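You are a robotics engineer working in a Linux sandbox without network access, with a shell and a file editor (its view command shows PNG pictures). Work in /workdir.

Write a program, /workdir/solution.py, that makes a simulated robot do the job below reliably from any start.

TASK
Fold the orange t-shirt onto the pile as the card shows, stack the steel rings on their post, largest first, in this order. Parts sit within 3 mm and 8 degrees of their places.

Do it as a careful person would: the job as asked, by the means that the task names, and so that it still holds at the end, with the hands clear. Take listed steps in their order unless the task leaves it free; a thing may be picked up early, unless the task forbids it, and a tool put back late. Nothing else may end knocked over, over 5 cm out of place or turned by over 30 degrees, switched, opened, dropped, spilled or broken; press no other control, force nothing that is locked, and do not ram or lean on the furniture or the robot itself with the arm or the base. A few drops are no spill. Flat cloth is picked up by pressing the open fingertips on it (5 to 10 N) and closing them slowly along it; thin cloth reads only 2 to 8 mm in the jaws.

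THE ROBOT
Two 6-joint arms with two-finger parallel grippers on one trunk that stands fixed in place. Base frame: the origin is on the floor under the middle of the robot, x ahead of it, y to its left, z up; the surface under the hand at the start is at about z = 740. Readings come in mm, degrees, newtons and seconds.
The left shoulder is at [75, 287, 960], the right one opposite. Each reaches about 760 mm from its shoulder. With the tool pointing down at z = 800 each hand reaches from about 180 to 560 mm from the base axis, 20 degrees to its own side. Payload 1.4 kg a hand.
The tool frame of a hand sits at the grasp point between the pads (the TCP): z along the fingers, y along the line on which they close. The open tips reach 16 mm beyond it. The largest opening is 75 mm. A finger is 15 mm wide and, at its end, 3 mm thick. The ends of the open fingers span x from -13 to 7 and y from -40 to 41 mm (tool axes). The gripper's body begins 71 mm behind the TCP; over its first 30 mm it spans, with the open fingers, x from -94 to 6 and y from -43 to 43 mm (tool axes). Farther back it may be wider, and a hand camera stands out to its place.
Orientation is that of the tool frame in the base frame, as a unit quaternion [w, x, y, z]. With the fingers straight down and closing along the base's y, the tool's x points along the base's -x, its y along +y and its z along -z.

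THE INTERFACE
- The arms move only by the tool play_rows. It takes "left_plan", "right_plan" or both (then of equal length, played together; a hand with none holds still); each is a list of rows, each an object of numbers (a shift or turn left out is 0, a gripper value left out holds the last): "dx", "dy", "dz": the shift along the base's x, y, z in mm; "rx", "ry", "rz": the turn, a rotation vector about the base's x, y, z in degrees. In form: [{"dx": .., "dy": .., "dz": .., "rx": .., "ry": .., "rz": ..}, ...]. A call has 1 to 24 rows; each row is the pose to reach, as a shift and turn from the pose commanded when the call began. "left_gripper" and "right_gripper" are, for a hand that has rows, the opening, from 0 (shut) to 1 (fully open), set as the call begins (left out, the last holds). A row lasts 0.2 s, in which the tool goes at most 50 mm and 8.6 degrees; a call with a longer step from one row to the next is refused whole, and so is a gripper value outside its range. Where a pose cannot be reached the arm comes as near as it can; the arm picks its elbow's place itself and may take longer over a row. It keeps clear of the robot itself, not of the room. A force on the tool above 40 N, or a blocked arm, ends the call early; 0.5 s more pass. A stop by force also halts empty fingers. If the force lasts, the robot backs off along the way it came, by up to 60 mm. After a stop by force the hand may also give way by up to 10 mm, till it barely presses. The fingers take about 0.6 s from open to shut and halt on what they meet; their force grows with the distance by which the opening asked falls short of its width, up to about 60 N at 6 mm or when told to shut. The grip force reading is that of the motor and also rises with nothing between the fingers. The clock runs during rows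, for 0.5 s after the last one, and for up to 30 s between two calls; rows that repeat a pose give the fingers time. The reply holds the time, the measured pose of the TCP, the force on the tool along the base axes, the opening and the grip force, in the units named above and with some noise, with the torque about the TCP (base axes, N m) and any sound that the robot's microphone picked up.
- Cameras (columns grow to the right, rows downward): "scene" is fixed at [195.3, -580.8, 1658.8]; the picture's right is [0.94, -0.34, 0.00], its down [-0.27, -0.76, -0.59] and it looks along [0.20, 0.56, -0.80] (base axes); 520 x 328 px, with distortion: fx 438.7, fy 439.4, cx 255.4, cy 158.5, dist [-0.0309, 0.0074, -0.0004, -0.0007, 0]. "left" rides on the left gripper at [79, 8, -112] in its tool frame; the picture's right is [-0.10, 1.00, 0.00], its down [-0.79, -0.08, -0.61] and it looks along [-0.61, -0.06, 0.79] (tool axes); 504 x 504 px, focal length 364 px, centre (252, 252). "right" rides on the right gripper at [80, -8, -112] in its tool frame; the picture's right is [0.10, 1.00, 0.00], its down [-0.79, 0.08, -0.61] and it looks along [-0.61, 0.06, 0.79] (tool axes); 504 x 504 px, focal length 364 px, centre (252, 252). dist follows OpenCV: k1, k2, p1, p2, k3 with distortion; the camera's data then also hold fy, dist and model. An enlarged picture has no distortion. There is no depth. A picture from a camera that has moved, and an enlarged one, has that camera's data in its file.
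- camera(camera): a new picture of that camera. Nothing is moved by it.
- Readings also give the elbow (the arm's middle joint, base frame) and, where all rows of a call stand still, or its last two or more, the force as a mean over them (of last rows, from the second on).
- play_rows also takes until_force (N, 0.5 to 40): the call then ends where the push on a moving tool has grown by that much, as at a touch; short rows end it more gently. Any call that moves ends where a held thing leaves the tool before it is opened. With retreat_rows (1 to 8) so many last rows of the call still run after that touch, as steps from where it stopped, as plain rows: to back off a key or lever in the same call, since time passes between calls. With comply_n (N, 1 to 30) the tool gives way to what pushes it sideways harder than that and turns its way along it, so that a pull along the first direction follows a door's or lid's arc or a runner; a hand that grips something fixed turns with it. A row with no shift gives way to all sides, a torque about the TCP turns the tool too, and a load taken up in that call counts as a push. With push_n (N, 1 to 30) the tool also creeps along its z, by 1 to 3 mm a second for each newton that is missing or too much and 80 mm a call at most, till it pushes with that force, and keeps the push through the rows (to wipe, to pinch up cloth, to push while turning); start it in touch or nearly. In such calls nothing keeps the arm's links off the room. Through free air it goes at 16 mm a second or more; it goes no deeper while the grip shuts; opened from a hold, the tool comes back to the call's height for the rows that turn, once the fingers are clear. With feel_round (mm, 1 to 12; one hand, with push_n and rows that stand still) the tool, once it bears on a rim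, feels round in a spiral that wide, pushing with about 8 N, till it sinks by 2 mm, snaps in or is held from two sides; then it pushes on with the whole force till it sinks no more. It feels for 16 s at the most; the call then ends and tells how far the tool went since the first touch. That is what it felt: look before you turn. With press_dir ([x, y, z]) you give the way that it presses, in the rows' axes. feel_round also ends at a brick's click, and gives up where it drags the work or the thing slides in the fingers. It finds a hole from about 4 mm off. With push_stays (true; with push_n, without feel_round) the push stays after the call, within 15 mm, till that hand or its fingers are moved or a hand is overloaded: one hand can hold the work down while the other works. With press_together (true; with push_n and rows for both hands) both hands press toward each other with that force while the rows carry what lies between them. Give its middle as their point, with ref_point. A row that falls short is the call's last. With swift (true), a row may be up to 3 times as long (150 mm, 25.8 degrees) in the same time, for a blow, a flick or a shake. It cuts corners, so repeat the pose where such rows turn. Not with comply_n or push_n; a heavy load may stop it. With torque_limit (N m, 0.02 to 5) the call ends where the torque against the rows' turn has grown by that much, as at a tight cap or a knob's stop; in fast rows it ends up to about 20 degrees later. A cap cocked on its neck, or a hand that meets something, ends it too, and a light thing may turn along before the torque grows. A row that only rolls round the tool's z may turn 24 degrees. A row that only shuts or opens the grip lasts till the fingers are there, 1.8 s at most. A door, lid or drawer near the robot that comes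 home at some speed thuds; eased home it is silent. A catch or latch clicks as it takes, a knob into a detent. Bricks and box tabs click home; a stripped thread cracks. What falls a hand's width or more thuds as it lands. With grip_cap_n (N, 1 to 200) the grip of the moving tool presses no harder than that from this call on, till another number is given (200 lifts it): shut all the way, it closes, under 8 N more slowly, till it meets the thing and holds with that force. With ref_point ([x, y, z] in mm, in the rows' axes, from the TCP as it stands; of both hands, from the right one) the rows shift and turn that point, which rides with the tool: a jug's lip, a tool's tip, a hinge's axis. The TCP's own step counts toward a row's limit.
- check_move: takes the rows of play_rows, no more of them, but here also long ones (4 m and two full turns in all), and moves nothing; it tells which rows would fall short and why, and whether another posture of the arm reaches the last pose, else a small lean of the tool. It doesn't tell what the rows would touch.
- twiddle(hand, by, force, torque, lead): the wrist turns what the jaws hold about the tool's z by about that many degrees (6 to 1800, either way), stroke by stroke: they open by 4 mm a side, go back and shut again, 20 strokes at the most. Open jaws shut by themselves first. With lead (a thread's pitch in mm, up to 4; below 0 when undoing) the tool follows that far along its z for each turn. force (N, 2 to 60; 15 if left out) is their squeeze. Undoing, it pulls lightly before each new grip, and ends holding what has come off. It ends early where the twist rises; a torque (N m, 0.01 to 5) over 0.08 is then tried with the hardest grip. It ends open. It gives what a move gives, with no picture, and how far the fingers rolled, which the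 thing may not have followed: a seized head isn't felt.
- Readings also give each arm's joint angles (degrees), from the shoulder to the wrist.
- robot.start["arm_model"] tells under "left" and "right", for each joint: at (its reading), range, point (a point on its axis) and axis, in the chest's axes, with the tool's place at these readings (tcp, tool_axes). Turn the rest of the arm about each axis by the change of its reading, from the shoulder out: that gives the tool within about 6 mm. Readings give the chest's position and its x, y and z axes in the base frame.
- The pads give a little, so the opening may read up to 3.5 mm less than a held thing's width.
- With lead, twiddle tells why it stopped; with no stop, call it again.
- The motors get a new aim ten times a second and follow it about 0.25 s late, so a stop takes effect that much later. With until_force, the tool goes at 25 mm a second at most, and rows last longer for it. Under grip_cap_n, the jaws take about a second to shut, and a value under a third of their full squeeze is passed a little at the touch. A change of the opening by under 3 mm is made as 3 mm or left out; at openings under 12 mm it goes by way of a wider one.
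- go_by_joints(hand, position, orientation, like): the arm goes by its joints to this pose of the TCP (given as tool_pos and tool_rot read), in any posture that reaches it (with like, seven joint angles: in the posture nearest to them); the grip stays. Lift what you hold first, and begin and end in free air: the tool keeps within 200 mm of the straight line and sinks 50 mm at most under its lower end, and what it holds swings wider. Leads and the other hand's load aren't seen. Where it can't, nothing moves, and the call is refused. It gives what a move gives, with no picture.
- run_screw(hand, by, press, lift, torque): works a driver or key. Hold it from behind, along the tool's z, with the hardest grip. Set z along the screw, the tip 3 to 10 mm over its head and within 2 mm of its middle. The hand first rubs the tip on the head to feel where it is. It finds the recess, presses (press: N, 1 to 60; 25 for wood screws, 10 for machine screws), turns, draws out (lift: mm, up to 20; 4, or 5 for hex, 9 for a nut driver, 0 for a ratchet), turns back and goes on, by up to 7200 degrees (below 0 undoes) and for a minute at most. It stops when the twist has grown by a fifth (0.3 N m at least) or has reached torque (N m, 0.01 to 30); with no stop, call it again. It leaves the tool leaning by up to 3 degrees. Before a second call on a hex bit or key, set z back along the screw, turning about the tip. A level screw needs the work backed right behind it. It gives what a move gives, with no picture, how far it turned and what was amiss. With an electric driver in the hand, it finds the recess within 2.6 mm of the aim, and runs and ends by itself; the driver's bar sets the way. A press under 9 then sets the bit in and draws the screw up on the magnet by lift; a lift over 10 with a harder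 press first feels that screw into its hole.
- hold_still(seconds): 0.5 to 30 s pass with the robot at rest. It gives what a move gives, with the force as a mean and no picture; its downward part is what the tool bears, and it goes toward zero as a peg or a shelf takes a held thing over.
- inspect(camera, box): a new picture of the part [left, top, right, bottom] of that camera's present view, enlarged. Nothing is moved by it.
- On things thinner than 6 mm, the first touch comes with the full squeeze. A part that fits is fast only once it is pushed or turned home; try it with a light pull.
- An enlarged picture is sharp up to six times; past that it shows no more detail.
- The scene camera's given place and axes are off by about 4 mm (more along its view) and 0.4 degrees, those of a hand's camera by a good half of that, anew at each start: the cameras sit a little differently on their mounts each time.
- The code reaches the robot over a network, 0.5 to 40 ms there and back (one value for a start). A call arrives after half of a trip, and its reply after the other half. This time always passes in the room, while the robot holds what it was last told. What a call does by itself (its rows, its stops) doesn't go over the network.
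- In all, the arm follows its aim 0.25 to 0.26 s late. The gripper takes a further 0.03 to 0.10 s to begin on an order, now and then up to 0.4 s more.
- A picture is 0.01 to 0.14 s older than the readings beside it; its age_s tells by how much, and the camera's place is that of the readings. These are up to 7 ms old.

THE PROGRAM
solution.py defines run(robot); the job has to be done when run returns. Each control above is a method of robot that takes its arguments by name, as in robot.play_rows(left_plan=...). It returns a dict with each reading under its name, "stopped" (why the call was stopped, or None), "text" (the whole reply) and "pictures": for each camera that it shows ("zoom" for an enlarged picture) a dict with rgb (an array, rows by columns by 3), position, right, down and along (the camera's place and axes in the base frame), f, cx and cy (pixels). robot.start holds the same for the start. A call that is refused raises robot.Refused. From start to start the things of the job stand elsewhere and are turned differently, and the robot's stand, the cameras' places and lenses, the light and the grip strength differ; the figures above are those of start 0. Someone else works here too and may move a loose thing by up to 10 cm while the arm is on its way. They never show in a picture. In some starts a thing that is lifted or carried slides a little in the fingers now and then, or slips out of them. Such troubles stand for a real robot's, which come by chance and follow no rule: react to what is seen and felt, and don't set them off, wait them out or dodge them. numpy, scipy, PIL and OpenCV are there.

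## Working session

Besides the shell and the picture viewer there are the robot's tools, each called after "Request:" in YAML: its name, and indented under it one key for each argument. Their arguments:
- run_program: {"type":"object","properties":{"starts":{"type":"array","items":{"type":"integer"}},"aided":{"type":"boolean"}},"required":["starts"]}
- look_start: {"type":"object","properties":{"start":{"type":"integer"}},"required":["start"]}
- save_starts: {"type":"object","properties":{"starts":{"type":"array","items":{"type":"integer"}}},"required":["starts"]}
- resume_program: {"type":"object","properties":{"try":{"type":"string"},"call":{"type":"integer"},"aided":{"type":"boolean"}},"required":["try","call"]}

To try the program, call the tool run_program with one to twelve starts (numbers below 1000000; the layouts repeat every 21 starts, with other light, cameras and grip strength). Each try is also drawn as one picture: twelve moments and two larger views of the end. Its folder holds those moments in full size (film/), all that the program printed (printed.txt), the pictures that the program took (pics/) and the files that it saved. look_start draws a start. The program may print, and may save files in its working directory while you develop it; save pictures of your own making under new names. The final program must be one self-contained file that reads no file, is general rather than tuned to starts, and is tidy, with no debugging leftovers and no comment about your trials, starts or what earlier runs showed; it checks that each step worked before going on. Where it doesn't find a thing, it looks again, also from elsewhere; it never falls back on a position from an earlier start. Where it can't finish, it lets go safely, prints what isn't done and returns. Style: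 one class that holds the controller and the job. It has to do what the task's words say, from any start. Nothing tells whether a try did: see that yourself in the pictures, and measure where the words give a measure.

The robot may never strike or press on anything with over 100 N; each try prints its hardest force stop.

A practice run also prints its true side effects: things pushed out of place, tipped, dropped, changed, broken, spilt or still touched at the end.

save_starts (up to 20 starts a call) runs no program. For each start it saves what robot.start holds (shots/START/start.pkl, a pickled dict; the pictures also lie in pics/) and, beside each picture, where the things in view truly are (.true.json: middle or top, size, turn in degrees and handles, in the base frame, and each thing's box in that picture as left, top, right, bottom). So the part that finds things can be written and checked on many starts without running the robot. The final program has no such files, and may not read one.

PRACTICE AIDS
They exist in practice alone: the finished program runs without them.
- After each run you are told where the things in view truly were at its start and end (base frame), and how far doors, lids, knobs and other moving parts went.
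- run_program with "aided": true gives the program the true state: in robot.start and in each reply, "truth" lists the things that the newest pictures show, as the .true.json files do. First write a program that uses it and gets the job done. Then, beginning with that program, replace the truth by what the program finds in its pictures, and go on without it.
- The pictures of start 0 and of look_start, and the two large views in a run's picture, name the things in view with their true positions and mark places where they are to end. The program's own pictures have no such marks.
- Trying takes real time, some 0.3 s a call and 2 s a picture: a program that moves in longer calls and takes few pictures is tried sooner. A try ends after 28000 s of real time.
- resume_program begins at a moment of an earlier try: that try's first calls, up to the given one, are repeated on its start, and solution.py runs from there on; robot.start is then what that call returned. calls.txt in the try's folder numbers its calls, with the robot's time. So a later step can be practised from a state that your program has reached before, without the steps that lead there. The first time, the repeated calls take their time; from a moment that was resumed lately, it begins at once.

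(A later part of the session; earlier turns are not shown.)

```bash
cd /workdir && cat src/35_fold.py dev/c.py dev/c1.py dev/base.py mkc.sh
```

```text
    # ---------------------------------------------------------- folding

    def overview(self, y):
        """A picture of the table's left side from high up, with the left hand's camera."""
        self.travel({'left': (vec(375, y / 2 + 135, 1045), turn([0, -10, 0]) @ attitude(90, 0, -27))},
                    0, hold=1, point=TCP)
        self.settle(['left'], 4, 1)
        return self.corrected(self.look('left'), *self.skew)

    def scene(self):
        rows, columns = self.robot.start['pictures']['scene']['rgb'].shape[:2]
        return self.look('scene', (0, 0, columns, rows))

    def find_shirt(self):
        """Finds the spread shirt, and from its known shape how the left camera truly sits."""
        self.travel({hand: (vec(200, 520 * SIDE[hand], 1000), attitude(50 * SIDE[hand])) for hand in HANDS}, 0)
        scene = self.scene()
        rough, score = self.locate(scene, SHIRT, TABLE + 3)
        self.skew = np.zeros((2, 3))
        view = self.overview(rough[1] if score > 0.3 else 260)
        pose, score = self.locate(view, SHIRT, TABLE + 3)
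        if score < 0.4:
            raise Unfinished('the spread shirt was not found')
        views = [view, scene] if apart(pose, rough) < 60 else [view]
        self.shirt, self.skew = self.fit_outline(views, SHIRT, TABLE + 3, [pose, rough])

    def follow_shirt(self):
        view = self.overview(self.shirt[1])
        self.shirt = self.fit_outline([view], SHIRT, TABLE + 3, [self.shirt], 30)[0]
        return view

    def measure(self, pose, height, yaw=None):
        """Pose and size of the folded shirt that lies about here, and its rim."""
        view = self.overview(pose[1] + 60)
        points = self.ground(view, self.rim(view), TABLE + height)
        points = points[(points[:, 1] > self.pile[1] + 135) & (points[:, 0] < 715) & (points[:, 0] > 140)]
        if len(points) < 200:
            raise Unfinished('the shirt was lost from sight')
        return *self.fit_box(points, pose[2] if yaw is None else yaw), points

    def pinch(self, targets, slide, force):
        """Presses the open fingertips on the cloth and shuts them, sliding along by so much."""
        self.touch_down(targets, force, LEVEL)
        self.follow({hand: [(self.aim(hand)[0] + slide * k / 3, rot) for k in (1, 2, 3, 3)]
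                     for hand, (_, rot) in targets.items()}, 0, give=LEVEL)
        return all(self.opening(hand) > 0.8 for hand in targets)

    def fold_side(self, side):
        """Takes a sleeve by the middle of its cuff and lays it over, which brings the side along."""
        o, hand, width = self.o, 'left', 32
        origin, axes = self.frame(self.shirt)
        along, out = axes[:, 0], side * axes[:, 1]
        cuff, beyond = origin + CUFF[0] * along + CUFF[1] * out, 0.875 * out - 0.484 * along

        def rot(share):
            return turn(along * side * 60 * share) @ attitude(self.shirt[2] + side * 29 * (1 - 2 * share))

        place = cuff - beyond * (2 + width / 2)
        self.travel({hand: (place + 85 * UP, rot(0))}, width, give=LEVEL)
        self.move({hand: (place + 26 * UP, rot(0))}, pace=20, hold=1, give=LEVEL)
        self.settle([hand], 4, 1)
        place += beyond * (self.edge_near(self.look(hand), cuff + 3 * UP, beyond, half=30) or 0)
        if not self.pinch({hand: (place + UP, rot(0))}, -beyond * width / 2, 5):
            return False
        start, reach = place - beyond * width / 2, CUFF[1] - 0.875 * (2 + width) - o['e']
        end = origin + (CUFF[0] + 0.484 * (2 + width) + o['du']) * along + (o['e'] - reach + 3) * out
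        path = []
        for share in np.linspace(0, 1, 17)[1:]:
            rise, way = np.sin(np.pi * share), (1 - np.cos(np.pi * share)) / 2
            path.append((start + (end - start) * way - o['bulge'] * rise ** 2 * along
                         + (2 + 11 * way + o['hk'] * reach * rise) * UP, rot(share)))
        self.follow({hand: path}, give=LEVEL)
        held = self.opening(hand) > 0.8
        self.grip([hand], 25)
        onward = -0.875 * out - 0.484 * along
        self.move_by([hand], 25 * onward + 6 * UP, pace=15, give=LEVEL)
        self.move_by([hand], 15 * onward + 55 * UP, pace=25, give=LEVEL)
        return held

    def shove(self, start, end, spin=0.0, force=9):
        """Slides and spins the cloth on the table under the left hand's open fingertips."""
        hand = 'left'
        yaw = (self.bearing(hand, start) + self.bearing(hand, end) - spin) / 2
        if abs(spin) < 45:
            yaw = max(yaw - 70, -90 - spin / 2)
        self.travel({hand: (flat(start) + (TABLE + 90) * UP, attitude(yaw))}, OPEN, give=LEVEL)
        self.move({hand: (flat(start) + (TABLE + 35) * UP, attitude(yaw))}, pace=25, give=LEVEL)
        self.touch_down({hand: (flat(start) + (TABLE + 5) * UP, attitude(yaw))}, force, LEVEL)
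        sunk, level = self.miss(hand)[2], self.pose(hand)[0][2]
        count = int(max(abs(spin) / 7, apart(start, end) / 12)) + 1
        path = []
        for share in np.linspace(0, 1, count + 1)[1:]:
            place = flat(start + (end - start) * share)
            depth = sunk * self.yields(hand, place) / self.yields(hand, start)
            path.append((place + (level - depth) * UP, attitude(yaw + spin * share)))
        self.follow({hand: path}, hold=1, give=LEVEL)
        self.move({hand: (flat(self.pose(hand)[0]) + (TABLE + 90) * UP, None)}, pace=25, give=LEVEL)

    def pair(self, pose, ahead, height, spread, tilt=0.0, pitch=22.0):
        """Poses for both hands side by side, their jaws closing along a frame's x."""
        origin, axes = self.frame(pose)
        return {hand: (origin + axes @ (ahead, across, height),
                       axes @ turn([0, lean, 0]) @ attitude(-90 * SIDE[hand], 0, pitch))
                for hand, across, lean in zip(HANDS, spread, tilt * np.ones(2))}

    def trailing(self, pose, ahead, height, spread, pitch):
        """How far each hand can lean over forward here, without being pitched by more than this."""
        tilts = np.arange(self.o['t1'], -11, -5)
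        return vec(*(next((tilt for tilt in tilts if self.can_reach(
            hand, *self.pair(pose, ahead, height, spread, tilt, pitch)[hand], self.bend + 1)), tilts[-1])
            for hand in HANDS))

    def carry(self, pairs, **options):
        return self.follow({hand: [pair[hand] for pair in pairs] for hand in HANDS}, give=LEVEL, **options)

    def take_edge(self, edge, half, width, beyond, tilt, thick, force):
        """Pinches the cloth's near edge with both hands. Gives how they stand apart, or None."""
        along, spread = self.frame(edge)[1][:, 0], vec(half, -half)
        inset = width / 2 * np.cos(np.radians(tilt))
        for hand, target in self.pair(edge, inset - beyond, 100, spread, tilt).items():
            self.travel({hand: target}, width, give=LEVEL)
        self.move(self.pair(edge, inset - beyond, 28 + thick, spread, tilt), pace=20, hold=1, give=LEVEL)
        self.settle(HANDS, 4, 1)
        targets = self.pair(edge, inset - beyond, 2 - width / 2 * np.sin(np.radians(tilt)), spread, tilt)
        for hand, (place, _) in self.pair(edge, 0, thick / 2, spread).items():
            targets[hand][0][:] -= along * (self.edge_near(self.look(hand), place, -along) or 0)
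        if not self.pinch(targets, along * inset * self.o['keep'], force):
            return None
        return vec(*(self.local(edge, self.pose(hand)[0])[1] - SIDE[hand] for hand in HANDS))

    def fold_hem(self, hem):
        """Lifts the hem, which draws the collar within reach, and lays it on the shoulders."""
        o = self.o
        width, beyond, tilt = o['hem']
        spread = self.take_edge(hem, 64, width, beyond, tilt, 5, 6)
        if spread is None:
            return False
        lift, along = o['h'], self.frame(hem)[1][:, 0]
        taken = width - beyond
        start = taken - width / 2 * (1 - o['keep'])
        self.carry([self.pair(hem, start + 10 * share, 3 + lift * share, spread, tilt + (-25 - tilt) * share)
                    for share in np.linspace(0, 1, 11)[1:]])
        collar = LENGTH - (0.95 * lift - 91)
        end, leaf = collar - o['short'], 205 - taken
        spine, last = end - leaf, self.trailing(hem, end + 10, 22, spread, 44)
        path = [self.pair(hem, (start + 10) * (1 - share) + spine * share, lift + (leaf - lift) * share, spread, -25)
                for share in (0.25, 0.5, 0.75, 1)]
        path += [self.pair(hem, spine + leaf * np.sin(a), 22 + (leaf - 22) * np.cos(a) ** 1.3, spread,
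                           -25 + (last + 25) * a / 1.3) for a in np.linspace(0, 1.0, 9)[1:]]
        path += [self.pair(hem, end - 28, 55, spread, last)]
        self.carry(path, hold=1)
        seen = [self.edge_near(self.look(hand), place, along, 40) for hand, (place, _)
                in self.pair(hem, collar - 5, 4, (52, -52)).items()]
        seen = [off for off in seen if off is not None]
        end += np.mean(seen) if seen else 0
        self.move(self.pair(hem, end, 22, spread, last), pace=14, give=LEVEL)
        self.let_go(along, o['wipe'])
        return True

    def let_go(self, onward, wipe):
        self.grip(HANDS, 25 + wipe / 3, 2)
        self.move_by(HANDS, (25 + wipe) * onward + 4 * UP, pace=14, give=(0.6, 2.5, 2))
        self.move_by(HANDS, 70 * UP, pace=25)

    def turn_over(self, collar, length):
        """Hangs the packet from its shoulders and lays it on the pile, fold first."""
        o = self.o
        width, beyond, tilt = o['top']
        spread = self.take_edge(collar, 62, width, beyond, tilt, 16, 9)
        if spread is None:
            return False
        taken = width - beyond
        start, hang = taken - width / 2 * (1 - o['keep']), length - 0.6 * taken
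        self.carry([self.pair(collar, start + 75 * share, 6 + (hang + 70) * share, spread,
                              tilt + (-25 - tilt) * share)
                    for share in np.linspace(0, 1, 12)[1:]])
        near = -length / 2 - o['drag']
        here = vec(*self.frame(collar)[0][:2] + (start + 75) * self.frame(collar)[1][:2, 0], collar[2])
        there = vec(*self.frame(self.pile)[0][:2] + near * self.frame(self.pile)[1][:2, 0], self.pile[2])
        self.carry([self.pair(here + (there - here) * (1 - np.cos(a)) / 2, 0, hang + 76, spread, -25)
                    for a in np.linspace(0, np.pi, 19)[1:]], hold=3)
        end = length / 2 - 0.6 * taken
        last = self.trailing(self.pile, end + 10, 62, spread, 50)
        path = [self.pair(self.pile, near, hang + 76 - k * 12, spread, -25) for k in (1, 2, 3)]
        path += [self.pair(self.pile, near + (end - near) * (1 - (1 - share) ** 1.6),
                           42 + 20 + (hang - 22) * (1 - share) ** 1.15, spread, -25 + (last + 25) * share)
                 for share in np.linspace(0, 1, 17)[1:]]
        self.carry(path)
        self.let_go(self.frame(self.pile)[1][:, 0], o['wipe'])
        return True

    def ahead(self, pose, distance):
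        return pose + distance * vec(*self.frame(pose)[1][:2, 0], 0)

    def fold_shirt(self):
        self.bend = 52
        self.find_shirt()
        for side in (-1, 1):
            for _ in range(3):
                if self.fold_side(side):
                    break
                self.follow_shirt()
            if side < 0:
                self.follow_shirt()
        strip, size, _ = self.measure(self.ahead(self.shirt, LENGTH / 2), 5)
        hem = self.ahead(strip, -size[0] / 2)
        way = vec(228 - hem[0], max(-75, min(140 - hem[1], 0)), 0)
        press = self.frame(self.ahead(hem, 240))[0]
        self.shove(press, press + way)
        strip, size, _ = self.measure(strip + way, 5)
        self.fold_hem(self.ahead(strip, -size[0] / 2))
        self.park('right')
        packet, size, _ = self.measure(strip, 10)
        for tried in range(3):
            spin = -packet[2] if tried else 180 * np.sign(packet[2]) - packet[2]
            place = vec(238 + size[0] / 2, max(packet[1], self.pile[1] + 285), TABLE)
            if tried and abs(spin) < 7 and abs(packet[0] - place[0]) < 12:
                break
            self.shove(self.frame(packet)[0], place, spin, 12)
            packet, size, rim = self.measure(place, 10, 0)
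        ends = np.percentile(self.local(packet, rim)[:, 0], (2, 95))
        self.turn_over(self.ahead(packet, ends[0] + 5), ends[1] - ends[0])
        self.bend = 35
class C(Dev):
    k=0; tag=''
    def T(s):
        t=s.truth('orange t-shirt'); s.lastT=t or getattr(s,'lastT',None); return s.lastT
    def tl(s,pose=None):
        t=s.T(); P=np.array(t['own_corners']+[t['neck']],float)
        if pose is not None: P[:,:2]=s.local(pose,P)
        return (P-[0,0,740]).astype(int).tolist(),'top',t['top_z']-740
    def keep(s,name,view):
        s.k+=1; pickle.dump(dict(view,rgb=view['rgb'].astype(np.uint8),truth=s.state.get('truth'),poses={h:s.pose(h) for h in HANDS},shirt=s.shirt,pile=s.pile),open(f'v{s.k:03d}_{name}.pkl','wb'))
    def look(s,c,box=None):
        v=Job.look(s,c,box); s.keep(s.tag+c,v); return v
    def snapshot(s,name,hands=HANDS):
        ims=[s.cam(h)['rgb'][:330] for h in hands]; save(name+'.png',np.vstack(ims)[::-1,::-1])
    def top(s,view,name,z,xs=(150,710),ys=(0,450),base=740,marks=()):
        im=s.from_above(view,view['rgb'],z,xs,ys)[0].clip(0,255).astype(np.uint8).copy()
        for pose,outline in marks:
            o,ax=s.frame(pose); P=o[:2]+outline@ax[:2,:2].T-[xs[0],ys[0]]; cv2.polylines(im,[np.int32(P[:,::-1])],True,(0,0,255),1)
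        im=im[::-1,::-1].copy(); cv2.putText(im,f"top {s.T()['top_z']-base:.0f}",(5,len(im)-8),0,.9,(0,0,255),2); save(name+'.png',im)
    no=0
    def overview(s,y):
        v=Job.overview(s,y); s.top(v,f'o{s.no}',748); print(f'o{s.no}',*s.tl()); s.no+=1; return v
    def follow_shirt(s):
        v=Job.follow_shirt(s); P=s.local(s.shirt,s.ground(v,s.rim(v),745)); P=P[(P[:,1]<0)&(P[:,1]>-200)]
        print('  shirt',s.shirt,'fold',[int(-P[abs(P[:,0]-u)<8,1].min(initial=0)) for u in (20,140,260,340,400)]); return v
    def measure(s,*a):
        p,z,r=Job.measure(s,*a); P=s.local(p,r); P=P[abs(P[:,1])<190]
        us=np.linspace(-z[0]/2+20,z[0]/2-35,5)
        print('  box',p,z,'ends',np.percentile(P[:,0],(1,99)),'L',[int(P[abs(P[:,0]-u)<8,1].max(initial=0)) for u in us],'R',[int(-P[abs(P[:,0]-u)<8,1].min(initial=0)) for u in us]); return p,z,r
    def edge_near(s,*a,**k):
        r=Job.edge_near(s,*a,**k); print('  edge',r if r is None else round(r,1)); return r
    def brief(s,tag,hands):
        print(f'  [{s.n}] {tag} t={s.state["clock"]} rt={time.time()-s.t0:.0f}',*[f"| {s.pose(h)[0]} e{s.miss(h)} z{s.pose(h)[1][:2,2].round(1)} Fz{s.state[h+'_force'][2]} o{s.opening(h)}" for h in hands])
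    def touch_down(s,t,*a,**k):
        Job.touch_down(s,t,*a,**k); s.brief('down',t)
    def pinch(s,t,*a):
        r=Job.pinch(s,t,*a); s.brief('shut',t)
        if len(t)==2: s.snapshot(s.tag+'0')
        return r
    def fold_hem(s,hem):
        s.check('hem'); s.tag='h'; s.ref=hem; r=Job.fold_hem(s,hem); s.tag=''; return r
    def turn_over(s,*a):
        s.check('turn'); s.tag='t'; s.ref=s.pile; print('  turn',a); r=Job.turn_over(s,*a); s.tag=''; return r
    def carry(s,*a,**k):
        r=Job.carry(s,*a,**k); s.brief('carried',HANDS)
        if k.get('hold')==3: save('hang.png',s.scene()['rgb'].astype(np.uint8)); s.snapshot('t1'); print('  hang',*s.tl(s.ref))
        return r
    def let_go(s,*a):
        s.brief('laid',HANDS); s.snapshot(s.tag+'2'); print('  laid',*s.tl(s.ref)); Job.let_go(s,*a)
    def pile_view(s,name):
        s.park('left')
        s.travel({'right':(A(s.pile[0]-10,s.pile[1]-55,1010),turn([0,-10,0])@attitude(-90,0,-33))},0,hold=1,point=TCP); s.tag=name; v=s.look('right'); s.tag=''
        return v
    def result(s):
        v=s.pile_view('res'); x,y=s.pile[:2].astype(int); s.top(v,'res',795,(x-170,x+170),(y-170,y+170),782)
        t=s.T(); print('RESULT rect',s.local(s.pile,np.array(t['corners'])).astype(int).tolist(),'own',*s.tl(s.pile))
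        s.park('right'); s.travel({'left':(A(x,y+250,850),attitude(-90,0,25))},OPEN,hold=1); s.snapshot('side',['left'])
def true_pile(b,robot):
    b.park('left'); b.travel({'right':(A(280,-235,1010),turn([0,-10,0])@attitude(-90,0,-33))},0,hold=1,point=TCP); b.tag='p0'; b.look('right')
    t=max([t for t in b.state['truth']+robot.start['truth'] if t['name'].startswith('folded')],key=lambda t:t['centre'][2]); b.pile=A(*t['centre'][:2],t['yaw']+90)
    b.pile_view('p1')
SIDES=[dict(bulge=20,du=8,hk=.45),dict(bulge=35,du=8,hk=.5),dict(bulge=20,du=8,hk=.65),dict(bulge=35,du=15,hk=.6)]
HEMS=[dict(hem=(28,-3,0)),dict(hem=(34,8,-8)),dict(hem=(40,8,-8))]
TOPS=[dict(top=(52,8,-12)),dict(top=(44,8,-22)),dict(top=(44,-5,0)),dict(top=(60,10,-15))]
def run(robot):
    quiet(); b=C(robot); k=startno()//21%12
    b.o=dict(e=96,keep=1,h=(290,240)[k//6],t1=30,short=30,drag=8,wipe=(0,30)[k//2%2],**SIDES[k%4],**HEMS[k%3],**TOPS[k//3]); print(b.o)
    true_pile(b,robot); print('pile',b.pile)
    try: b.fold_shirt()
    except Unfinished as e: print('UNFINISHED',e)
    b.result()

# ---------------------------------------------------------------- dev
import os,sys,time,pickle
np.set_printoptions(precision=1, suppress=True, linewidth=170)
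A=vec; rv=turn
def quiet(): sys.stdout=open('log.txt','w',buffering=1)
def startno(): return int(os.getcwd().split('start')[1].split('_')[0])
def save(name,rgb): cv2.imwrite(name,np.ascontiguousarray(rgb[...,::-1]))
def proj(pic,P):
    d=np.atleast_2d(P)-pic['position']
    z=d@pic['along']; x=d@pic['right']/z; y=d@pic['down']/z
    if 'dist' in pic:
        k1,k2,p1,p2,k3=pic['dist']; r2=x*x+y*y; g=1+k1*r2+k2*r2**2+k3*r2**3
        x,y=x*g+2*p1*x*y+p2*(r2+2*x*x),y*g+p1*(r2+2*y*y)+2*p2*x*y
    return np.c_[pic['f']*x+pic['cx'],pic.get('fy',pic['f'])*y+pic['cy']]
class Dev(Job):
    n=0; t0=time.time()
    def call(s,name,**a):
        r=Job.call(s,name,**a); s.n+=1
        if r.get('stopped'): print('STOP',s.n,r['stopped'])
        ex={k:v for k,v in r.items() if not k.startswith(('left_','right_','chest','stop','hardest')) and 'joints allow' not in k and 'own' not in k and k not in('clock','text','pictures','truth','arm_model','taken')}
        if ex: print('NOTE',s.n,str(ex)[:300])
        return r
    def cam(s,c): return s.call('camera',camera=c)['pictures'][c]
    def zoom(s,box,c='scene'): return s.call('inspect',camera=c,box=[int(b) for b in box])['pictures']['zoom']
    def tcp(s,h): return np.array(s.state[h+'_tool_pos'],float)
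    def truth(s,name):
        for t in s.state.get('truth',[]):
            if t['name']==name: return t
    def log(s,tag,h='left'):
        st=s.state; p,R=s.pose(h); g,G=s.pose(h,s.goal[h])
        print(f"[{s.n}] {tag} t={st['clock']} rt={time.time()-s.t0:.0f} tip={p} err={p-g} {turn_of(R@G.T)} z={R[:,2].round(2).tolist()} F={st[h+'_force']} o={st[h+'_opening']}",flush=True)
    def check(s,name):
        d={k:v for k,v in s.__dict__.items() if k!='robot'}; d['state']={k:v for k,v in s.state.items() if k!='pictures'}
        pickle.dump(d,open(f'ck_{name}.pkl','wb')); print('CHECK',name,s.n)
    @classmethod
    def resume(c,robot,path):
        s=c.__new__(c); s.__dict__.update(pickle.load(open(path,'rb'))); s.robot=robot; s.state.update(robot.start); return s
#!/bin/bash
cd /workdir; ./mk.sh src/00_head.py src/10_motion.py src/20_sight.py src/30_cloth_sight.py src/35_fold.py src/40_rings.py dev/base.py dev/c.py "$@"
```

```bash
cd /workdir && cat src/20_sight.py src/30_cloth_sight.py; ls runs | tail -15
```

```text
    # --------------------------------------------------------------- pictures

    def look(self, camera, box=None):
        """A picture with its camera's place; the box, if given, is enlarged."""
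        if box is None:
            picture = self.call('camera', camera=camera)['pictures'][camera]
        else:
            box = [int(side) for side in box]
            picture = self.call('inspect', camera=camera, box=box)['pictures']['zoom']
        pivot = self.state.get(camera + '_tool_pos', picture['position'])
        return dict(rgb=np.asarray(picture['rgb'], np.float32), eye=vec(*picture['position']),
                    axes=np.column_stack([picture[k] for k in ('right', 'down', 'along')]),
                    f=picture['f'], centre=vec(picture['cx'], picture['cy']) - 0.5,
                    pivot=vec(*pivot), on_hand=camera in HANDS)

    @staticmethod
    def corrected(view, swing, shift=0):
        """The view of a camera that is truly turned about its pivot, and shifted, by this much."""
        rot = turn(swing)
        return dict(view, axes=rot @ view['axes'],
                    eye=view['pivot'] + shift + rot @ (view['eye'] - view['pivot']))

    @staticmethod
    def project(view, points):
        d = (points - view['eye']) @ view['axes']
        return view['f'] * d[..., :2] / np.maximum(d[..., 2:], 1) + view['centre']

    @staticmethod
    def ground(view, pixels, height):
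        """Where the rays through pixels meet a level."""
        flat = (pixels - view['centre']) / view['f']
        rays = np.concatenate([flat, np.ones_like(flat[..., :1])], -1) @ view['axes'].T
        return view['eye'] + rays * (height - view['eye'][2]) / np.minimum(rays[..., 2:], -1e-3)

    @staticmethod
    def sample(image, pixels):
        grid = pixels.astype(np.float32)
        return cv2.remap(image, grid[..., 0], grid[..., 1], cv2.INTER_LINEAR,
                         borderMode=cv2.BORDER_REPLICATE)

    def traced(self, view, points, tangents):
        """Pixels of an outline, and its normals there."""
        pixels = self.project(view, points)
        along = self.project(view, points + 0.01 * tangents) - pixels
        along /= np.linalg.norm(along, axis=-1, keepdims=True) + 1e-12
        return pixels, along[..., ::-1] * [-1, 1]

    @staticmethod
    def tones(view):
        return np.log(cv2.GaussianBlur(view['rgb'], (0, 0), 0.8) + 25)

    def grain(self, view):
        """The direction of the edge at each pixel, as a doubled angle that fades where there is none."""
        gy, gx = np.gradient(self.tones(view), axis=(0, 1))
        xx, xy, yy = (cv2.GaussianBlur((a * b).sum(2), (0, 0), 0.9)
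                      for a, b in ((gx, gx), (gx, gy), (gy, gy)))
        return np.dstack([xx - yy, 2 * xy]) / (xx + yy + 6e-4)[..., None]

    def evidence(self, view, grain, points, tangents):
        """For each of many outlines, how well it lies on edges: from 0 to 1."""
        pixels, normal = self.traced(view, points, tangents)
        seen = self.sample(grain, pixels)
        fit = seen[..., 0] * (normal[..., 0] ** 2 - normal[..., 1] ** 2)
        fit += seen[..., 1] * 2 * normal[..., 0] * normal[..., 1]
        return (fit * ((pixels >= 0) & (pixels < grain.shape[1::-1])).all(-1)).mean(-1)

    def snap(self, image, outline, start, spread, reaches, least, falling=False):
        """Fits the parameters of an outline to the nearest edges across it.

        Gives them with the share of the outline that ends up on an edge."""
        x = start
        for reach in reaches:
            pixels, normal = outline(x)
            steps = np.arange(-reach - 0.75, reach + 0.8, 0.5)
            cuts = self.sample(image, pixels[:, None] + normal[:, None] * steps[:, None])
            rise = cuts[:, 2:] - cuts[:, :-2]
            power = -rise if falling else np.linalg.norm(rise, axis=-1)
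            steps, index = steps[1:-1], np.arange(len(pixels))
            best = np.clip((power / (1 + (steps / reach) ** 2)).argmax(1), 1, len(steps) - 2)
            a, b, c = (power[index, best + k] for k in (-1, 0, 1))
            across = steps[best] + np.clip(0.25 * (a - c) / np.minimum(a - 2 * b + c, -1e-9), -1, 1)
            found = pixels + normal * across[:, None]
            good = (b > least) & ((found > 2) & (found < vec(*image.shape[1::-1]) - 3)).all(1)

            def misses(x):
                off = ((outline(x)[0] - found) * normal).sum(1)[good] / (0.3 + 0.1 * reach)
                return np.r_[np.sign(off) * np.sqrt(np.log1p(off ** 2)), (x - start) / spread]

            x = least_squares(misses, x, x_scale=spread, max_nfev=15).x
        return x, (np.abs(misses(x)[:-len(x)]) < 1.3).sum() / len(pixels)

    @staticmethod
    def in_sight(view, pixels):
        """Which pixels lie in the picture and clear of the camera's own shut fingers."""
        across, down = np.moveaxis((pixels - view['centre']) / view['f'], -1, 0)
        clear = (np.abs(across) > 0.72 * (down + 0.21)) & (down < 0.38) | (not view['on_hand'])
        return clear & ((pixels >= 2) & (pixels < vec(*view['rgb'].shape[1::-1]) - 3)).all(-1)

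    def from_above(self, view, image, height, xs, ys):
        """An image of the view laid on a level, the places of its pixels, and which of them are seen."""
        places = np.dstack(np.meshgrid(np.arange(*xs), np.arange(*ys), [height], indexing='ij'))
        pixels = self.project(view, places)
        return self.sample(image, pixels), places, self.in_sight(view, pixels)

    # ----------------------------------------------------------- seeing cloth

    @staticmethod
    def cloth(view):
        """1 where the picture shows orange cloth, print and all, else 0."""
        red, green, blue = cv2.split(cv2.GaussianBlur(view['rgb'], (0, 0), 0.8))
        warm = ((red - blue > 0.46 * (red + 10)) & (green > 0.36 * red) & (red > 50)).astype(np.uint8)
        warm = cv2.morphologyEx(warm, cv2.MORPH_OPEN, np.ones((3, 3)))
        outlines = cv2.findContours(warm, cv2.RETR_EXTERNAL, cv2.CHAIN_APPROX_NONE)[0]
        return cv2.drawContours(warm, outlines, -1, 1, cv2.FILLED).astype(np.float32)

    def rim(self, view):
        """The pixels at which the cloth borders on the bare table."""
        cloth = self.cloth(view)
        bare = ((view['rgb'].min(2) > 60) & (cloth == 0)).astype(np.uint8)
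        bare = cv2.dilate(cv2.erode(bare, np.ones((3, 3))), np.ones((9, 9)))
        pixels = np.argwhere((cv2.dilate(cloth, np.ones((3, 3))) > cv2.erode(cloth, np.ones((3, 3))))
                             & (bare > 0))[:, ::-1]
        return pixels[self.in_sight(view, pixels)]

    @staticmethod
    def frame(pose):
        """Origin on the table, and axes, of a thing at x, y and yaw."""
        return vec(pose[0], pose[1], TABLE), turn([0, 0, pose[2]])

    def local(self, pose, points):
        origin, axes = self.frame(pose)
        return ((points - origin) @ axes)[..., :2]

    @staticmethod
    def outside(points, outline):
        """How far points lie outside an outline; below zero within it."""
        sides = np.roll(outline, -1, 0) - outline
        ways = points[:, None] - outline
        ways -= np.clip((ways * sides).sum(-1) / (sides ** 2).sum(-1), 0, 1)[..., None] * sides
        nearest = np.linalg.norm(ways, axis=-1).argmin(1)
        way, side = ways[np.arange(len(points)), nearest], sides[nearest]
        return np.linalg.norm(way, axis=1) * np.sign(side[:, 0] * way[:, 1] - side[:, 1] * way[:, 0])

    def locate(self, view, outline, height):
        """The rough pose at which an outline covers cloth best, and how well it does: up to 1."""
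        cloth, places, seen = self.from_above(view, self.cloth(view), height, (0, 900, 4), (-600, 800, 4))
        signs, middle, best = np.float32((2 * cloth - 1) * seen), outline.mean(0), (None, -1)
        for yaw in range(-28, 29, 4):
            rot = turn([0, 0, yaw])[:2, :2]
            corners = np.int32((outline - middle) @ rot.T / 4 + 90.5)[:, ::-1]
            stamp = cv2.fillPoly(np.zeros((181, 181), np.float32), [corners], 1)
            scores = cv2.filter2D(signs, -1, 2 * stamp - cv2.dilate(stamp, np.ones((15, 15))),
                                  borderType=cv2.BORDER_CONSTANT)
            scores /= cv2.dilate(stamp, np.ones((15, 15))).sum()
            if scores.max() > best[1]:
                place = places.reshape(-1, 3)[scores.argmax(), :2] - rot @ middle
                best = vec(*place, yaw), scores.max()
        return best

    def fit_outline(self, views, outline, height, poses, trust=1.0):
        """One pose of an outline that suits all views, each of which has shown it at a rough pose.

        Also gives how the first view's camera is truly turned and shifted."""
        rims = []
        for view, pose in zip(views, poses):
            pixels = self.rim(view)
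            near = np.abs(self.outside(self.local(pose, self.ground(view, pixels, height)), outline)) < 30
            rims.append(pixels[near][::1 + near.sum() // 200])
        doubts = np.concatenate([np.repeat([3.0 if view['on_hand'] else 0.4, 4.0], 3) for view in views])

        def misses(x, scale):
            off = np.concatenate([
                self.outside(self.local(x, self.ground(self.corrected(view, *skew), pixels, height)), outline)
                for view, pixels, skew in zip(views, rims, x[3:].reshape(-1, 2, 3))])
            return np.r_[np.sign(off) * np.sqrt(np.log1p((off / scale) ** 2)), trust * x[3:] / doubts]

        x = np.r_[poses[0], 0 * doubts]
        for scale in (15, 5, 2):
            x = least_squares(misses, x, args=[scale], max_nfev=20).x
        return x[:3], x[3:9].reshape(2, 3)

    def fit_box(self, points, yaw):
        """Pose and size of the rectangle that a rim follows, its length within 45 degrees of a yaw."""
        centre, _, angle = cv2.minAreaRect(np.float32(points[:, :2]))
        pose = vec(*centre, (angle - yaw + 45) % 90 - 45 + yaw)
        x = least_squares(lambda x: self.outside(self.local(x, points), BOX * x[3:]),
                          np.r_[pose, np.ptp(self.local(pose, points), axis=0)], loss='soft_l1', f_scale=3).x
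        return x[:3], x[3:]

    def edge_near(self, view, place, outward, span=28, half=12):
        """How far beyond a place the cloth's edge lies in a view from close by, or None."""
        along, across = np.meshgrid(np.arange(-span, span) + 0.5, np.arange(-half, half + 1))
        pixels = self.project(view, place + along[..., None] * outward
                              + across[..., None] * np.cross(UP, outward))
        cuts = self.sample(self.cloth(view), pixels)
        cuts = cuts[(cuts[:, :3].mean(1) > 0.9) & (cuts[:, -3:].mean(1) < 0.1)]
        return np.median(cuts.sum(1)) - span if len(cuts) > half / 2 else None
017_start66
017_start98
018_start9
019_start252
019_start277
019_start299
019_start321
019_start344
019_start371
019_start397
019_start400
019_start422
019_start448
019_start473
019_start499
```

```bash
cd /workdir && for d in runs/019_*; do echo "== $d"; grep -E "^\{|box|STOP|NOTE|UNFIN|fold \[" $d/log.txt | cut -c1-230; done
```

```text
== runs/019_start252
{'e': 96, 'keep': 1, 'h': 290, 't1': 30, 'short': 30, 'drag': 8, 'wipe': 0, 'bulge': 20, 'du': 8, 'hk': 0.45, 'hem': (28, -3, 0), 'top': (52, 8, -12)}
  shirt [183.6 285.3   1.5] fold [71, 77, 78, 78, 77]
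  box [395.7 297.6  -3.2] [425.6 184.6] ends [-226.6  222.6] L [90, 95, 0, 0, 93] R [94, 91, 92, 93, 98]
  box [449.2 246.3 -12.6] [430.4 186.5] ends [-221.5  226.2] L [94, 0, 0, 94, 97] R [90, 95, 95, 94, 96]
  box [385.5 267.9 -10. ] [208.  196.4] ends [-107.1  118.8] L [101, 0, 0, 0, 0] R [98, 100, 101, 100, 97]
  box [348.8 273.3  27.7] [207.5 194.8] ends [-119.5  106.1] L [96, 99, 100, 100, 0] R [94, 98, 99, 99, 101]
  box [350.1 271.7  12.2] [209.6 193.5] ends [-119.9  107.3] L [95, 98, 99, 0, 0] R [94, 97, 98, 97, 99]
  box [351.7 272.7   8. ] [209.7 192.8] ends [-119.8  107.3] L [95, 98, 99, 0, 0] R [95, 97, 98, 97, 99]
STOP 107 stopped in row 8 (left hand): the force on the tool passed its limit at 40 N (the readings are from after the stop); the commanded pose is now the measured one
STOP 111 stopped in row 2 (right hand): the force on the tool passed its limit at 40 N (the readings are from after the stop); the commanded pose is now the measured one
NOTE 115 {'left hand out of reach, approached as far as the arm can': 'row 12 (row 12: the arm would meet the other arm; short by 26.0 mm and 1.0 degrees)'}
NOTE 119 {'left hand out of reach, approached as far as the arm can': 'row 1 (row 1: the arm would meet the other arm; short by 13.0 mm and 0.0 degrees)'}
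NOTE 123 {'left hand out of reach, approached as far as the arm can': 'row 1 (row 1: the arm would meet the other arm; short by 38.0 mm and 6.0 degrees)'}
NOTE 124 {'left hand out of reach, approached as far as the arm can': 'row 1 (row 1: the arm would meet the other arm; short by 34.0 mm and 6.0 degrees)'}
NOTE 125 {'left hand out of reach, approached as far as the arm can': 'row 1 (row 1: the arm would meet the other arm; short by 28.0 mm and 6.0 degrees)'}
NOTE 126 {'left hand out of reach, approached as far as the arm can': 'row 1 (row 1: the arm would meet the other arm; short by 36.0 mm and 5.0 degrees)'}
== runs/019_start277
{'e': 96, 'keep': 1, 'h': 290, 't1': 30, 'short': 30, 'drag': 8, 'wipe': 0, 'bulge': 35, 'du': 8, 'hk': 0.5, 'hem': (34, 8, -8), 'top': (52, 8, -12)}
  shirt [224.5 152.9   4.6] fold [84, 82, 75, 64, 56]
  box [441.2 181.8   5.5] [421.7 173.9] ends [-215.2  219.8] L [90, 91, 0, 78, 71] R [91, 88, 88, 87, 83]
  box [446.  168.4   1.9] [429.9 173.8] ends [-217.8  224.4] L [91, 90, 0, 81, 80] R [90, 89, 89, 84, 76]
  box [384.2 175.1   4.7] [203.6 157.7] ends [-105.1  115.3] L [64, 83, 85, 80, 0] R [77, 84, 82, 79, 79]
  box [359.5 182.  -24.7] [206.7 157.9] ends [-114.4  107. ] L [80, 82, 81, 80, 78] R [82, 78, 82, 81, 73]
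  box [359.5 179.4  -5.3] [207.4 158.7] ends [-112.9  107.6] L [80, 81, 81, 80, 0] R [81, 79, 82, 83, 75]
  box [364.1 178.7  -1.8] [207.7 158.6] ends [-112.7  107.6] L [80, 82, 80, 80, 0] R [81, 79, 82, 83, 76]
NOTE 108 {'left hand out of reach, approached as far as the arm can': 'row 9 (row 9: the arm would meet the other arm; short by 19.0 mm and 1.0 degrees)'}
NOTE 112 {'left hand out of reach, approached as far as the arm can': 'row 1 (row 1: the arm would meet the other arm; short by 8.0 mm and 0.0 degrees)'}
== runs/019_start299
{'e': 96, 'keep': 1, 'h': 290, 't1': 30, 'short': 30, 'drag': 8, 'wipe': 30, 'bulge': 20, 'du': 8, 'hk': 0.65, 'hem': (40, 8, -8), 'top': (52, 8, -12)}
  shirt [231.7 301.6   0.3] fold [100, 95, 84, 77, 69]
  box [441.1 301.7  -0.2] [428.1 197.2] ends [-221.2  224.2] L [104, 100, 0, 0, 76] R [101, 100, 99, 100, 91]
  box [452.1 238.5  -8.2] [425.5 195.2] ends [-221.1  226. ] L [109, 100, 0, 91, 95] R [103, 101, 99, 90, 74]
  box [389.5 259.9   0.4] [217.5 213.2] ends [-112.3  118.2] L [100, 110, 114, 0, 0] R [103, 107, 108, 107, 110]
  box [368.  260.2 -35.3] [220.4 220.6] ends [-120.8  113.3] L [113, 110, 0, 0, 108] R [109, 114, 115, 112, 101]
  box [366.8 258.7  -1.5] [220.8 221.2] ends [-120.3  112.8] L [112, 111, 111, 0, 0] R [109, 115, 116, 113, 104]
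  box [365.4 258.9  -0.4] [220.5 221.9] ends [-119.3  112.6] L [113, 111, 111, 0, 0] R [109, 115, 116, 113, 105]
NOTE 106 {'left hand out of reach, approached as far as the arm can': 'row 11 (row 11: the arm would meet the other arm; short by 29.0 mm and 0.0 degrees)'}
NOTE 110 {'left hand out of reach, approached as far as the arm can': 'row 1 (row 1: the arm would meet the other arm; short by 13.0 mm and 0.0 degrees)'}
NOTE 114 {'left hand out of reach, approached as far as the arm can': 'row 1 (row 1: the arm would meet the other arm; short by 32.0 mm and 7.0 degrees)'}
NOTE 115 {'left hand out of reach, approached as far as the arm can': 'row 1 (row 1: the arm would meet the other arm; short by 33.0 mm and 5.0 degrees)', 'right hand out of reach, approached as far as the arm can': 'row 1 (row 1:
NOTE 116 {'left hand out of reach, approached as far as the arm can': 'row 1 (row 1: the arm would meet the other arm; short by 26.0 mm and 5.0 degrees)'}
NOTE 117 {'left hand out of reach, approached as far as the arm can': 'row 1 (row 1: the arm would meet the other arm; short by 20.0 mm and 5.0 degrees)'}
== runs/019_start321
{'e': 96, 'keep': 1, 'h': 290, 't1': 30, 'short': 30, 'drag': 8, 'wipe': 30, 'bulge': 35, 'du': 15, 'hk': 0.6, 'hem': (28, -3, 0), 'top': (44, 8, -22)}
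  shirt [216.  308.3   3. ] fold [77, 79, 76, 67, 59]
  box [431.8 323.1   2.5] [428.1 164.4] ends [-220.5  223. ] L [80, 85, 0, 0, 80] R [83, 83, 83, 83, 82]
  box [453.3 264.4   0.2] [424.6 167.7] ends [-217.7  223.5] L [87, 82, 0, 84, 86] R [78, 86, 89, 84, 78]
  box [388.8 268.4   3.4] [208.5 166. ] ends [-106.6  117. ] L [85, 84, 85, 0, 0] R [85, 83, 86, 85, 84]
  box [350.9 258.5 -13.5] [208.5 171. ] ends [-119.1  108.4] L [82, 89, 88, 85, 0] R [98, 86, 84, 86, 89]
  box [346.6 263.2  -1. ] [207.1 171.7] ends [-115.7  109.7] L [78, 91, 87, 85, 0] R [96, 84, 84, 87, 90]
NOTE 90 {'left hand out of reach, approached as far as the arm can': "row 5 (row 5: the arm would meet the robot's body; short by 6.0 mm and 1.0 degrees)"}
NOTE 93 {'left hand out of reach, approached as far as the arm can': "row 1 (row 1: the arm would meet the robot's body; short by 9.0 mm and 2.0 degrees)"}
NOTE 94 {'left hand out of reach, approached as far as the arm can': "row 1 (row 1: the arm would meet the robot's body; short by 34.0 mm and 3.0 degrees)"}
NOTE 95 {'left hand out of reach, approached as far as the arm can': "row 1 (row 1: the arm would meet the robot's body; short by 25.0 mm and 3.0 degrees)"}
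== runs/019_start344
{'e': 96, 'keep': 1, 'h': 290, 't1': 30, 'short': 30, 'drag': 8, 'wipe': 0, 'bulge': 20, 'du': 8, 'hk': 0.45, 'hem': (34, 8, -8), 'top': (44, 8, -22)}
NOTE 16 {'left hand out of reach, approached as far as the arm can': "row 1 (row 1: the arm can't take that pose from this posture; short by 0.0 mm and 3.0 degrees)"}
  shirt [172.6 271.7   6.7] fold [75, 81, 78, 74, 69]
NOTE 35 {'left hand out of reach, approached as far as the arm can': 'row 1 (row 1: joint 4 at its end (1 is at the shoulder); short by 38.0 mm and 4.0 degrees)'}
  box [381.6 304.5   4.2] [425.5 176.8] ends [-226.2  222.2] L [87, 90, 0, 0, 87] R [90, 89, 86, 90, 92]
  box [443.4 254.7  -4.8] [427.5 177. ] ends [-219.5  224.4] L [90, 88, 0, 87, 94] R [85, 90, 89, 90, 87]
  box [376.6 270.7   0.9] [204.3 178.7] ends [-104.6  112.9] L [91, 90, 0, 0, 0] R [93, 91, 89, 91, 89]
  box [331.8 260.7  -7.7] [209.  178.2] ends [-115.1  107.9] L [89, 91, 91, 88, 0] R [91, 91, 90, 90, 88]
  box [339.6 263.5  -2.5] [208.7 178.1] ends [-114.6  107.6] L [88, 90, 91, 0, 0] R [90, 91, 90, 90, 88]
NOTE 94 {'right hand out of reach, approached as far as the arm can': "row 3 (row 3: the arm would meet the robot's body; short by 11.0 mm and 0.0 degrees)"}
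NOTE 95 {'right hand out of reach, approached as far as the arm can': "row 5 (row 5: the arm would meet the robot's body; short by 5.0 mm and 0.0 degrees)"}
NOTE 98 {'right hand out of reach, approached as far as the arm can': "row 1 (row 1: the arm would meet the robot's body; short by 45.0 mm and 4.0 degrees)"}
NOTE 99 {'right hand out of reach, approached as far as the arm can': "row 1 (row 1: the arm would meet the robot's body; short by 33.0 mm and 2.0 degrees)"}
NOTE 100 {'right hand out of reach, approached as far as the arm can': "row 1 (row 1: the arm would meet the robot's body; short by 32.0 mm and 2.0 degrees)"}
NOTE 101 {'right hand out of reach, approached as far as the arm can': "row 1 (row 1: the arm would meet the robot's body; short by 28.0 mm and 2.0 degrees)"}
NOTE 102 {'right hand out of reach, approached as far as the arm can': "row 1 (row 1: the arm would meet the robot's body; short by 25.0 mm and 2.0 degrees)"}
== runs/019_start371
{'e': 96, 'keep': 1, 'h': 290, 't1': 30, 'short': 30, 'drag': 8, 'wipe': 0, 'bulge': 35, 'du': 8, 'hk': 0.5, 'hem': (40, 8, -8), 'top': (44, 8, -22)}
  shirt [179.4 198.    7.5] fold [0, 107, 97, 91, 81]
  box [418.7 227.    8. ] [403.2 191.9] ends [-184.3  212.5] L [99, 97, 96, 0, 85] R [0, 0, 98, 96, 88]
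  box [419.9 183.7   0.2] [415.4 189.5] ends [-200.1  220. ] L [103, 96, 91, 0, 96] R [0, 0, 102, 93, 80]
NOTE 46 {'left hand out of reach, approached as far as the arm can': "row 4 (row 4: the arm would meet the robot's body; short by 10.0 mm and 0.0 degrees)"}
NOTE 50 {'left hand out of reach, approached as far as the arm can': "row 1 (row 1: the arm would meet the robot's body; short by 7.0 mm and 0.0 degrees)"}
NOTE 51 {'left hand out of reach, approached as far as the arm can': "row 1 (row 1: the arm would meet the robot's body; short by 29.0 mm and 2.0 degrees)"}
NOTE 52 {'left hand out of reach, approached as far as the arm can': "row 1 (row 1: the arm would meet the robot's body; short by 24.0 mm and 2.0 degrees)"}
NOTE 53 {'left hand out of reach, approached as far as the arm can': "row 1 (row 1: the arm would meet the robot's body; short by 15.0 mm and 2.0 degrees)"}
NOTE 54 {'left hand out of reach, approached as far as the arm can': "row 1 (row 1: the arm would meet the robot's body; short by 11.0 mm and 2.0 degrees)"}
  box [419.4 184.1  -0.9] [411.6 183.9] ends [-198.1  218.6] L [99, 93, 88, 90, 95] R [0, 0, 103, 93, 79]
  box [454.5 197.7  43.7] [169.9 302.6] ends [-119.3   96.7] L [156, 150, 153, 154, 155] R [0, 185, 173, 147, 120]
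  box [356.8 233.7  -0.4] [190.3 256.7] ends [-126.3  100.3] L [122, 126, 131, 135, 134] R [27, 0, 0, 0, 147]
  box [358.1 242.2  -0.9] [194.2 255.7] ends [-121.4  103. ] L [126, 127, 128, 130, 130] R [29, 0, 0, 0, 144]
NOTE 101 {'right hand out of reach, approached as far as the arm can': "row 2 (row 2: the arm would meet the robot's body; short by 6.0 mm and 1.0 degrees)"}
NOTE 102 {'right hand out of reach, approached as far as the arm can': "row 1 (row 1: the arm would meet the robot's body; short by 32.0 mm and 2.0 degrees)"}
NOTE 103 {'right hand out of reach, approached as far as the arm can': "row 1 (row 1: the arm would meet the robot's body; short by 30.0 mm and 2.0 degrees)"}
NOTE 104 {'right hand out of reach, approached as far as the arm can': "row 1 (row 1: the arm would meet the robot's body; short by 28.0 mm and 2.0 degrees)"}
NOTE 105 {'right hand out of reach, approached as far as the arm can': "row 1 (row 1: the arm would meet the robot's body; short by 27.0 mm and 2.0 degrees)"}
== runs/019_start397
{'e': 96, 'keep': 1, 'h': 240, 't1': 30, 'short': 30, 'drag': 8, 'wipe': 30, 'bulge': 20, 'du': 8, 'hk': 0.65, 'hem': (28, -3, 0), 'top': (44, -5, 0)}
  shirt [189.9 196.3   4.1] fold [94, 95, 89, 83, 73]
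  box [406.8 211.7   5.2] [424.9 176.5] ends [-218.5  223.4] L [87, 90, 92, 88, 83] R [0, 89, 88, 90, 88]
  box [437.3 175.3  -1.8] [430.5 176.2] ends [-220.5  224.4] L [91, 88, 0, 88, 89] R [88, 89, 90, 89, 82]
  box [432.8 186.5  -4.7] [204.7 172.9] ends [-105.5  111.9] L [90, 89, 0, 85, 83] R [89, 87, 89, 88, 83]
  box [365.4 196.2   7.5] [209.2 173.8] ends [-117.8  106.8] L [81, 87, 91, 90, 0] R [86, 87, 88, 88, 89]
  box [356.2 194.3   0.4] [209.2 173.7] ends [-117.7  107.1] L [82, 87, 91, 89, 0] R [86, 86, 88, 88, 89]
  box [356.  195.1   0.4] [209.2 173.6] ends [-117.8  107.1] L [81, 87, 91, 89, 0] R [86, 86, 88, 88, 90]
NOTE 104 {'left hand out of reach, approached as far as the arm can': 'row 8 (row 8: the arm would meet the other arm; short by 13.0 mm and 0.0 degrees)'}
NOTE 108 {'left hand out of reach, approached as far as the arm can': 'row 1 (row 1: the arm would meet the other arm; short by 23.0 mm and 0.0 degrees)'}
== runs/019_start400
{'e': 96, 'keep': 1, 'h': 240, 't1': 30, 'short': 30, 'drag': 8, 'wipe': 30, 'bulge': 35, 'du': 15, 'hk': 0.6, 'hem': (34, 8, -8), 'top': (44, -5, 0)}
  shirt [182.4 273.1   6. ] fold [77, 84, 82, 82, 76]
  box [398.  296.2   4.2] [427.7 167.8] ends [-225.1  222.9] L [81, 86, 0, 0, 85] R [85, 84, 81, 88, 90]
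  box [444.  240.6  -1.4] [428.2 171. ] ends [-217.9  225.1] L [86, 84, 0, 86, 89] R [80, 86, 87, 88, 86]
  box [448.6 245.6   3.6] [203.  171.2] ends [-104.3  108.7] L [89, 0, 0, 0, 84] R [85, 86, 89, 91, 87]
  box [356.3 246.8  -8.6] [207.3 175.3] ends [-112.1  107. ] L [84, 89, 91, 0, 0] R [84, 88, 89, 89, 89]
  box [355.6 245.4  -1.7] [207.4 175.2] ends [-112.   106.3] L [84, 90, 91, 0, 0] R [84, 88, 89, 89, 88]
  box [355.  245.5  -1.2] [207.3 175.4] ends [-111.8  106.2] L [85, 89, 91, 0, 0] R [84, 88, 90, 89, 89]
NOTE 109 {'left hand out of reach, approached as far as the arm can': 'row 11 (row 11: the arm would meet the other arm; short by 24.0 mm and 0.0 degrees)'}
NOTE 113 {'left hand out of reach, approached as far as the arm can': 'row 1 (row 1: the arm would meet the other arm; short by 11.0 mm and 0.0 degrees)'}
NOTE 117 {'left hand out of reach, approached as far as the arm can': 'row 1 (row 1: the arm would meet the other arm; short by 31.0 mm and 6.0 degrees)'}
NOTE 118 {'left hand out of reach, approached as far as the arm can': 'row 1 (row 1: the arm would meet the other arm; short by 32.0 mm and 5.0 degrees)'}
NOTE 119 {'left hand out of reach, approached as far as the arm can': 'row 1 (row 1: the arm would meet the other arm; short by 26.0 mm and 5.0 degrees)'}
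NOTE 120 {'left hand out of reach, approached as far as the arm can': 'row 1 (row 1: the arm would meet the other arm; short by 21.0 mm and 5.0 degrees)'}
== runs/019_start422
{'e': 96, 'keep': 1, 'h': 240, 't1': 30, 'short': 30, 'drag': 8, 'wipe': 0, 'bulge': 20, 'du': 8, 'hk': 0.45, 'hem': (40, 8, -8), 'top': (44, -5, 0)}
  shirt [182.4 275.1   6.3] fold [80, 85, 86, 87, 84]
  box [396.  306.8   6. ] [426.6 172. ] ends [-221.6  222.2] L [88, 84, 0, 0, 95] R [85, 87, 86, 87, 93]
  box [440.1 258.4  -5. ] [428.9 174.5] ends [-218.6  225. ] L [87, 84, 0, 88, 98] R [82, 87, 89, 88, 92]
  box [448.6 266.8  -2.6] [203.8 179.1] ends [-105.1  108.7] L [86, 0, 0, 0, 93] R [90, 88, 90, 93, 95]
  box [345.5 293.1   5.6] [209.4 182.6] ends [-112.4  106.2] L [95, 94, 91, 0, 0] R [93, 94, 93, 91, 90]
NOTE 90 {'left hand out of reach, approached as far as the arm can': 'row 9 (row 9: the arm would meet the other arm; short by 14.0 mm and 0.0 degrees)'}
NOTE 94 {'left hand out of reach, approached as far as the arm can': 'row 1 (row 1: the arm would meet the other arm; short by 15.0 mm and 0.0 degrees)'}
== runs/019_start448
{'e': 96, 'keep': 1, 'h': 240, 't1': 30, 'short': 30, 'drag': 8, 'wipe': 0, 'bulge': 35, 'du': 8, 'hk': 0.5, 'hem': (28, -3, 0), 'top': (60, 10, -15)}
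  shirt [191.1 250.5   2.8] fold [76, 81, 79, 76, 69]
  box [399.9 269.9   2.1] [420.  173.1] ends [-223.9  218.9] L [87, 90, 0, 0, 80] R [90, 88, 85, 87, 87]
  box [438.  217.4  -5.7] [427.4 174.4] ends [-220.9  226.1] L [91, 88, 0, 86, 88] R [86, 90, 89, 87, 80]
  box [436.6 214.2   0. ] [211.7 171. ] ends [-110.   115.4] L [91, 0, 0, 84, 90] R [88, 85, 88, 89, 85]
  box [346.8 223.2  -7.6] [213.2 171.9] ends [-117.   111.1] L [84, 86, 90, 0, 0] R [94, 84, 85, 85, 89]
  box [351.1 222.   -1.6] [213.8 174.3] ends [-117.2  110.9] L [86, 88, 90, 0, 0] R [95, 86, 85, 86, 91]
STOP 98 stopped in row 2 (left hand): the force on the tool passed its limit at 43 N (the readings are from after the stop); the commanded pose is now the measured one
== runs/019_start473
{'e': 96, 'keep': 1, 'h': 240, 't1': 30, 'short': 30, 'drag': 8, 'wipe': 30, 'bulge': 20, 'du': 8, 'hk': 0.65, 'hem': (34, 8, -8), 'top': (60, 10, -15)}
  shirt [197.3 216.    5.3] fold [99, 97, 91, 86, 75]
  box [413.8 237.9   5.8] [428.3 185.6] ends [-217.6  224. ] L [94, 96, 92, 0, 83] R [0, 97, 92, 93, 90]
  box [439.8 179.8  -2.1] [428.1 185.3] ends [-219.3  224.6] L [103, 97, 0, 89, 91] R [96, 95, 93, 91, 84]
STOP 49 stopped in row 6 (left hand): the force on the tool passed its limit at 40 N (the readings are from after the stop); the commanded pose is now the measured one
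  box [448.1 184.7   4.1] [206.8 180.7] ends [-106.9  112.1] L [93, 94, 0, 88, 88] R [93, 92, 91, 91, 89]
  box [371.5 191.3 -27.8] [211.2 177.6] ends [-115.5  109.1] L [86, 91, 93, 91, 89] R [95, 88, 89, 90, 91]
  box [357.6 192.2  -3.1] [211.2 178.4] ends [-115.2  109. ] L [86, 92, 93, 90, 0] R [96, 88, 89, 90, 92]
  box [357.4 192.4  -2.4] [211.5 178.3] ends [-115.3  109.2] L [86, 91, 92, 91, 0] R [96, 88, 89, 90, 92]
STOP 104 stopped in row 2 (left hand): the force on the tool passed its limit at 42 N (the readings are from after the stop); the commanded pose is now the measured one
== runs/019_start499
{'e': 96, 'keep': 1, 'h': 240, 't1': 30, 'short': 30, 'drag': 8, 'wipe': 30, 'bulge': 35, 'du': 15, 'hk': 0.6, 'hem': (40, 8, -8), 'top': (60, 10, -15)}
  shirt [202.4 244.3   3.4] fold [74, 81, 80, 75, 66]
  box [415.3 266.    3.9] [420.1 160.3] ends [-216.6  219.3] L [74, 81, 0, 0, 85] R [79, 81, 80, 87, 83]
  box [443.5 217.   -5.8] [425.9 165.5] ends [-216.4  223.6] L [81, 82, 0, 83, 88] R [71, 82, 86, 87, 80]
  box [459.4 223.1  -2.5] [206.1 166.7] ends [-105.4  112.2] L [87, 0, 0, 86, 82] R [83, 86, 89, 86, 80]
  box [354.3 239.1   2.7] [210.9 167.9] ends [-110.2  107.1] L [78, 85, 90, 87, 0] R [82, 85, 85, 84, 86]
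STOP 85 stopped in row 2 (left hand): the force on the tool passed its limit at 48 N (the readings are from after the stop); the commanded pose is now the measured one
```

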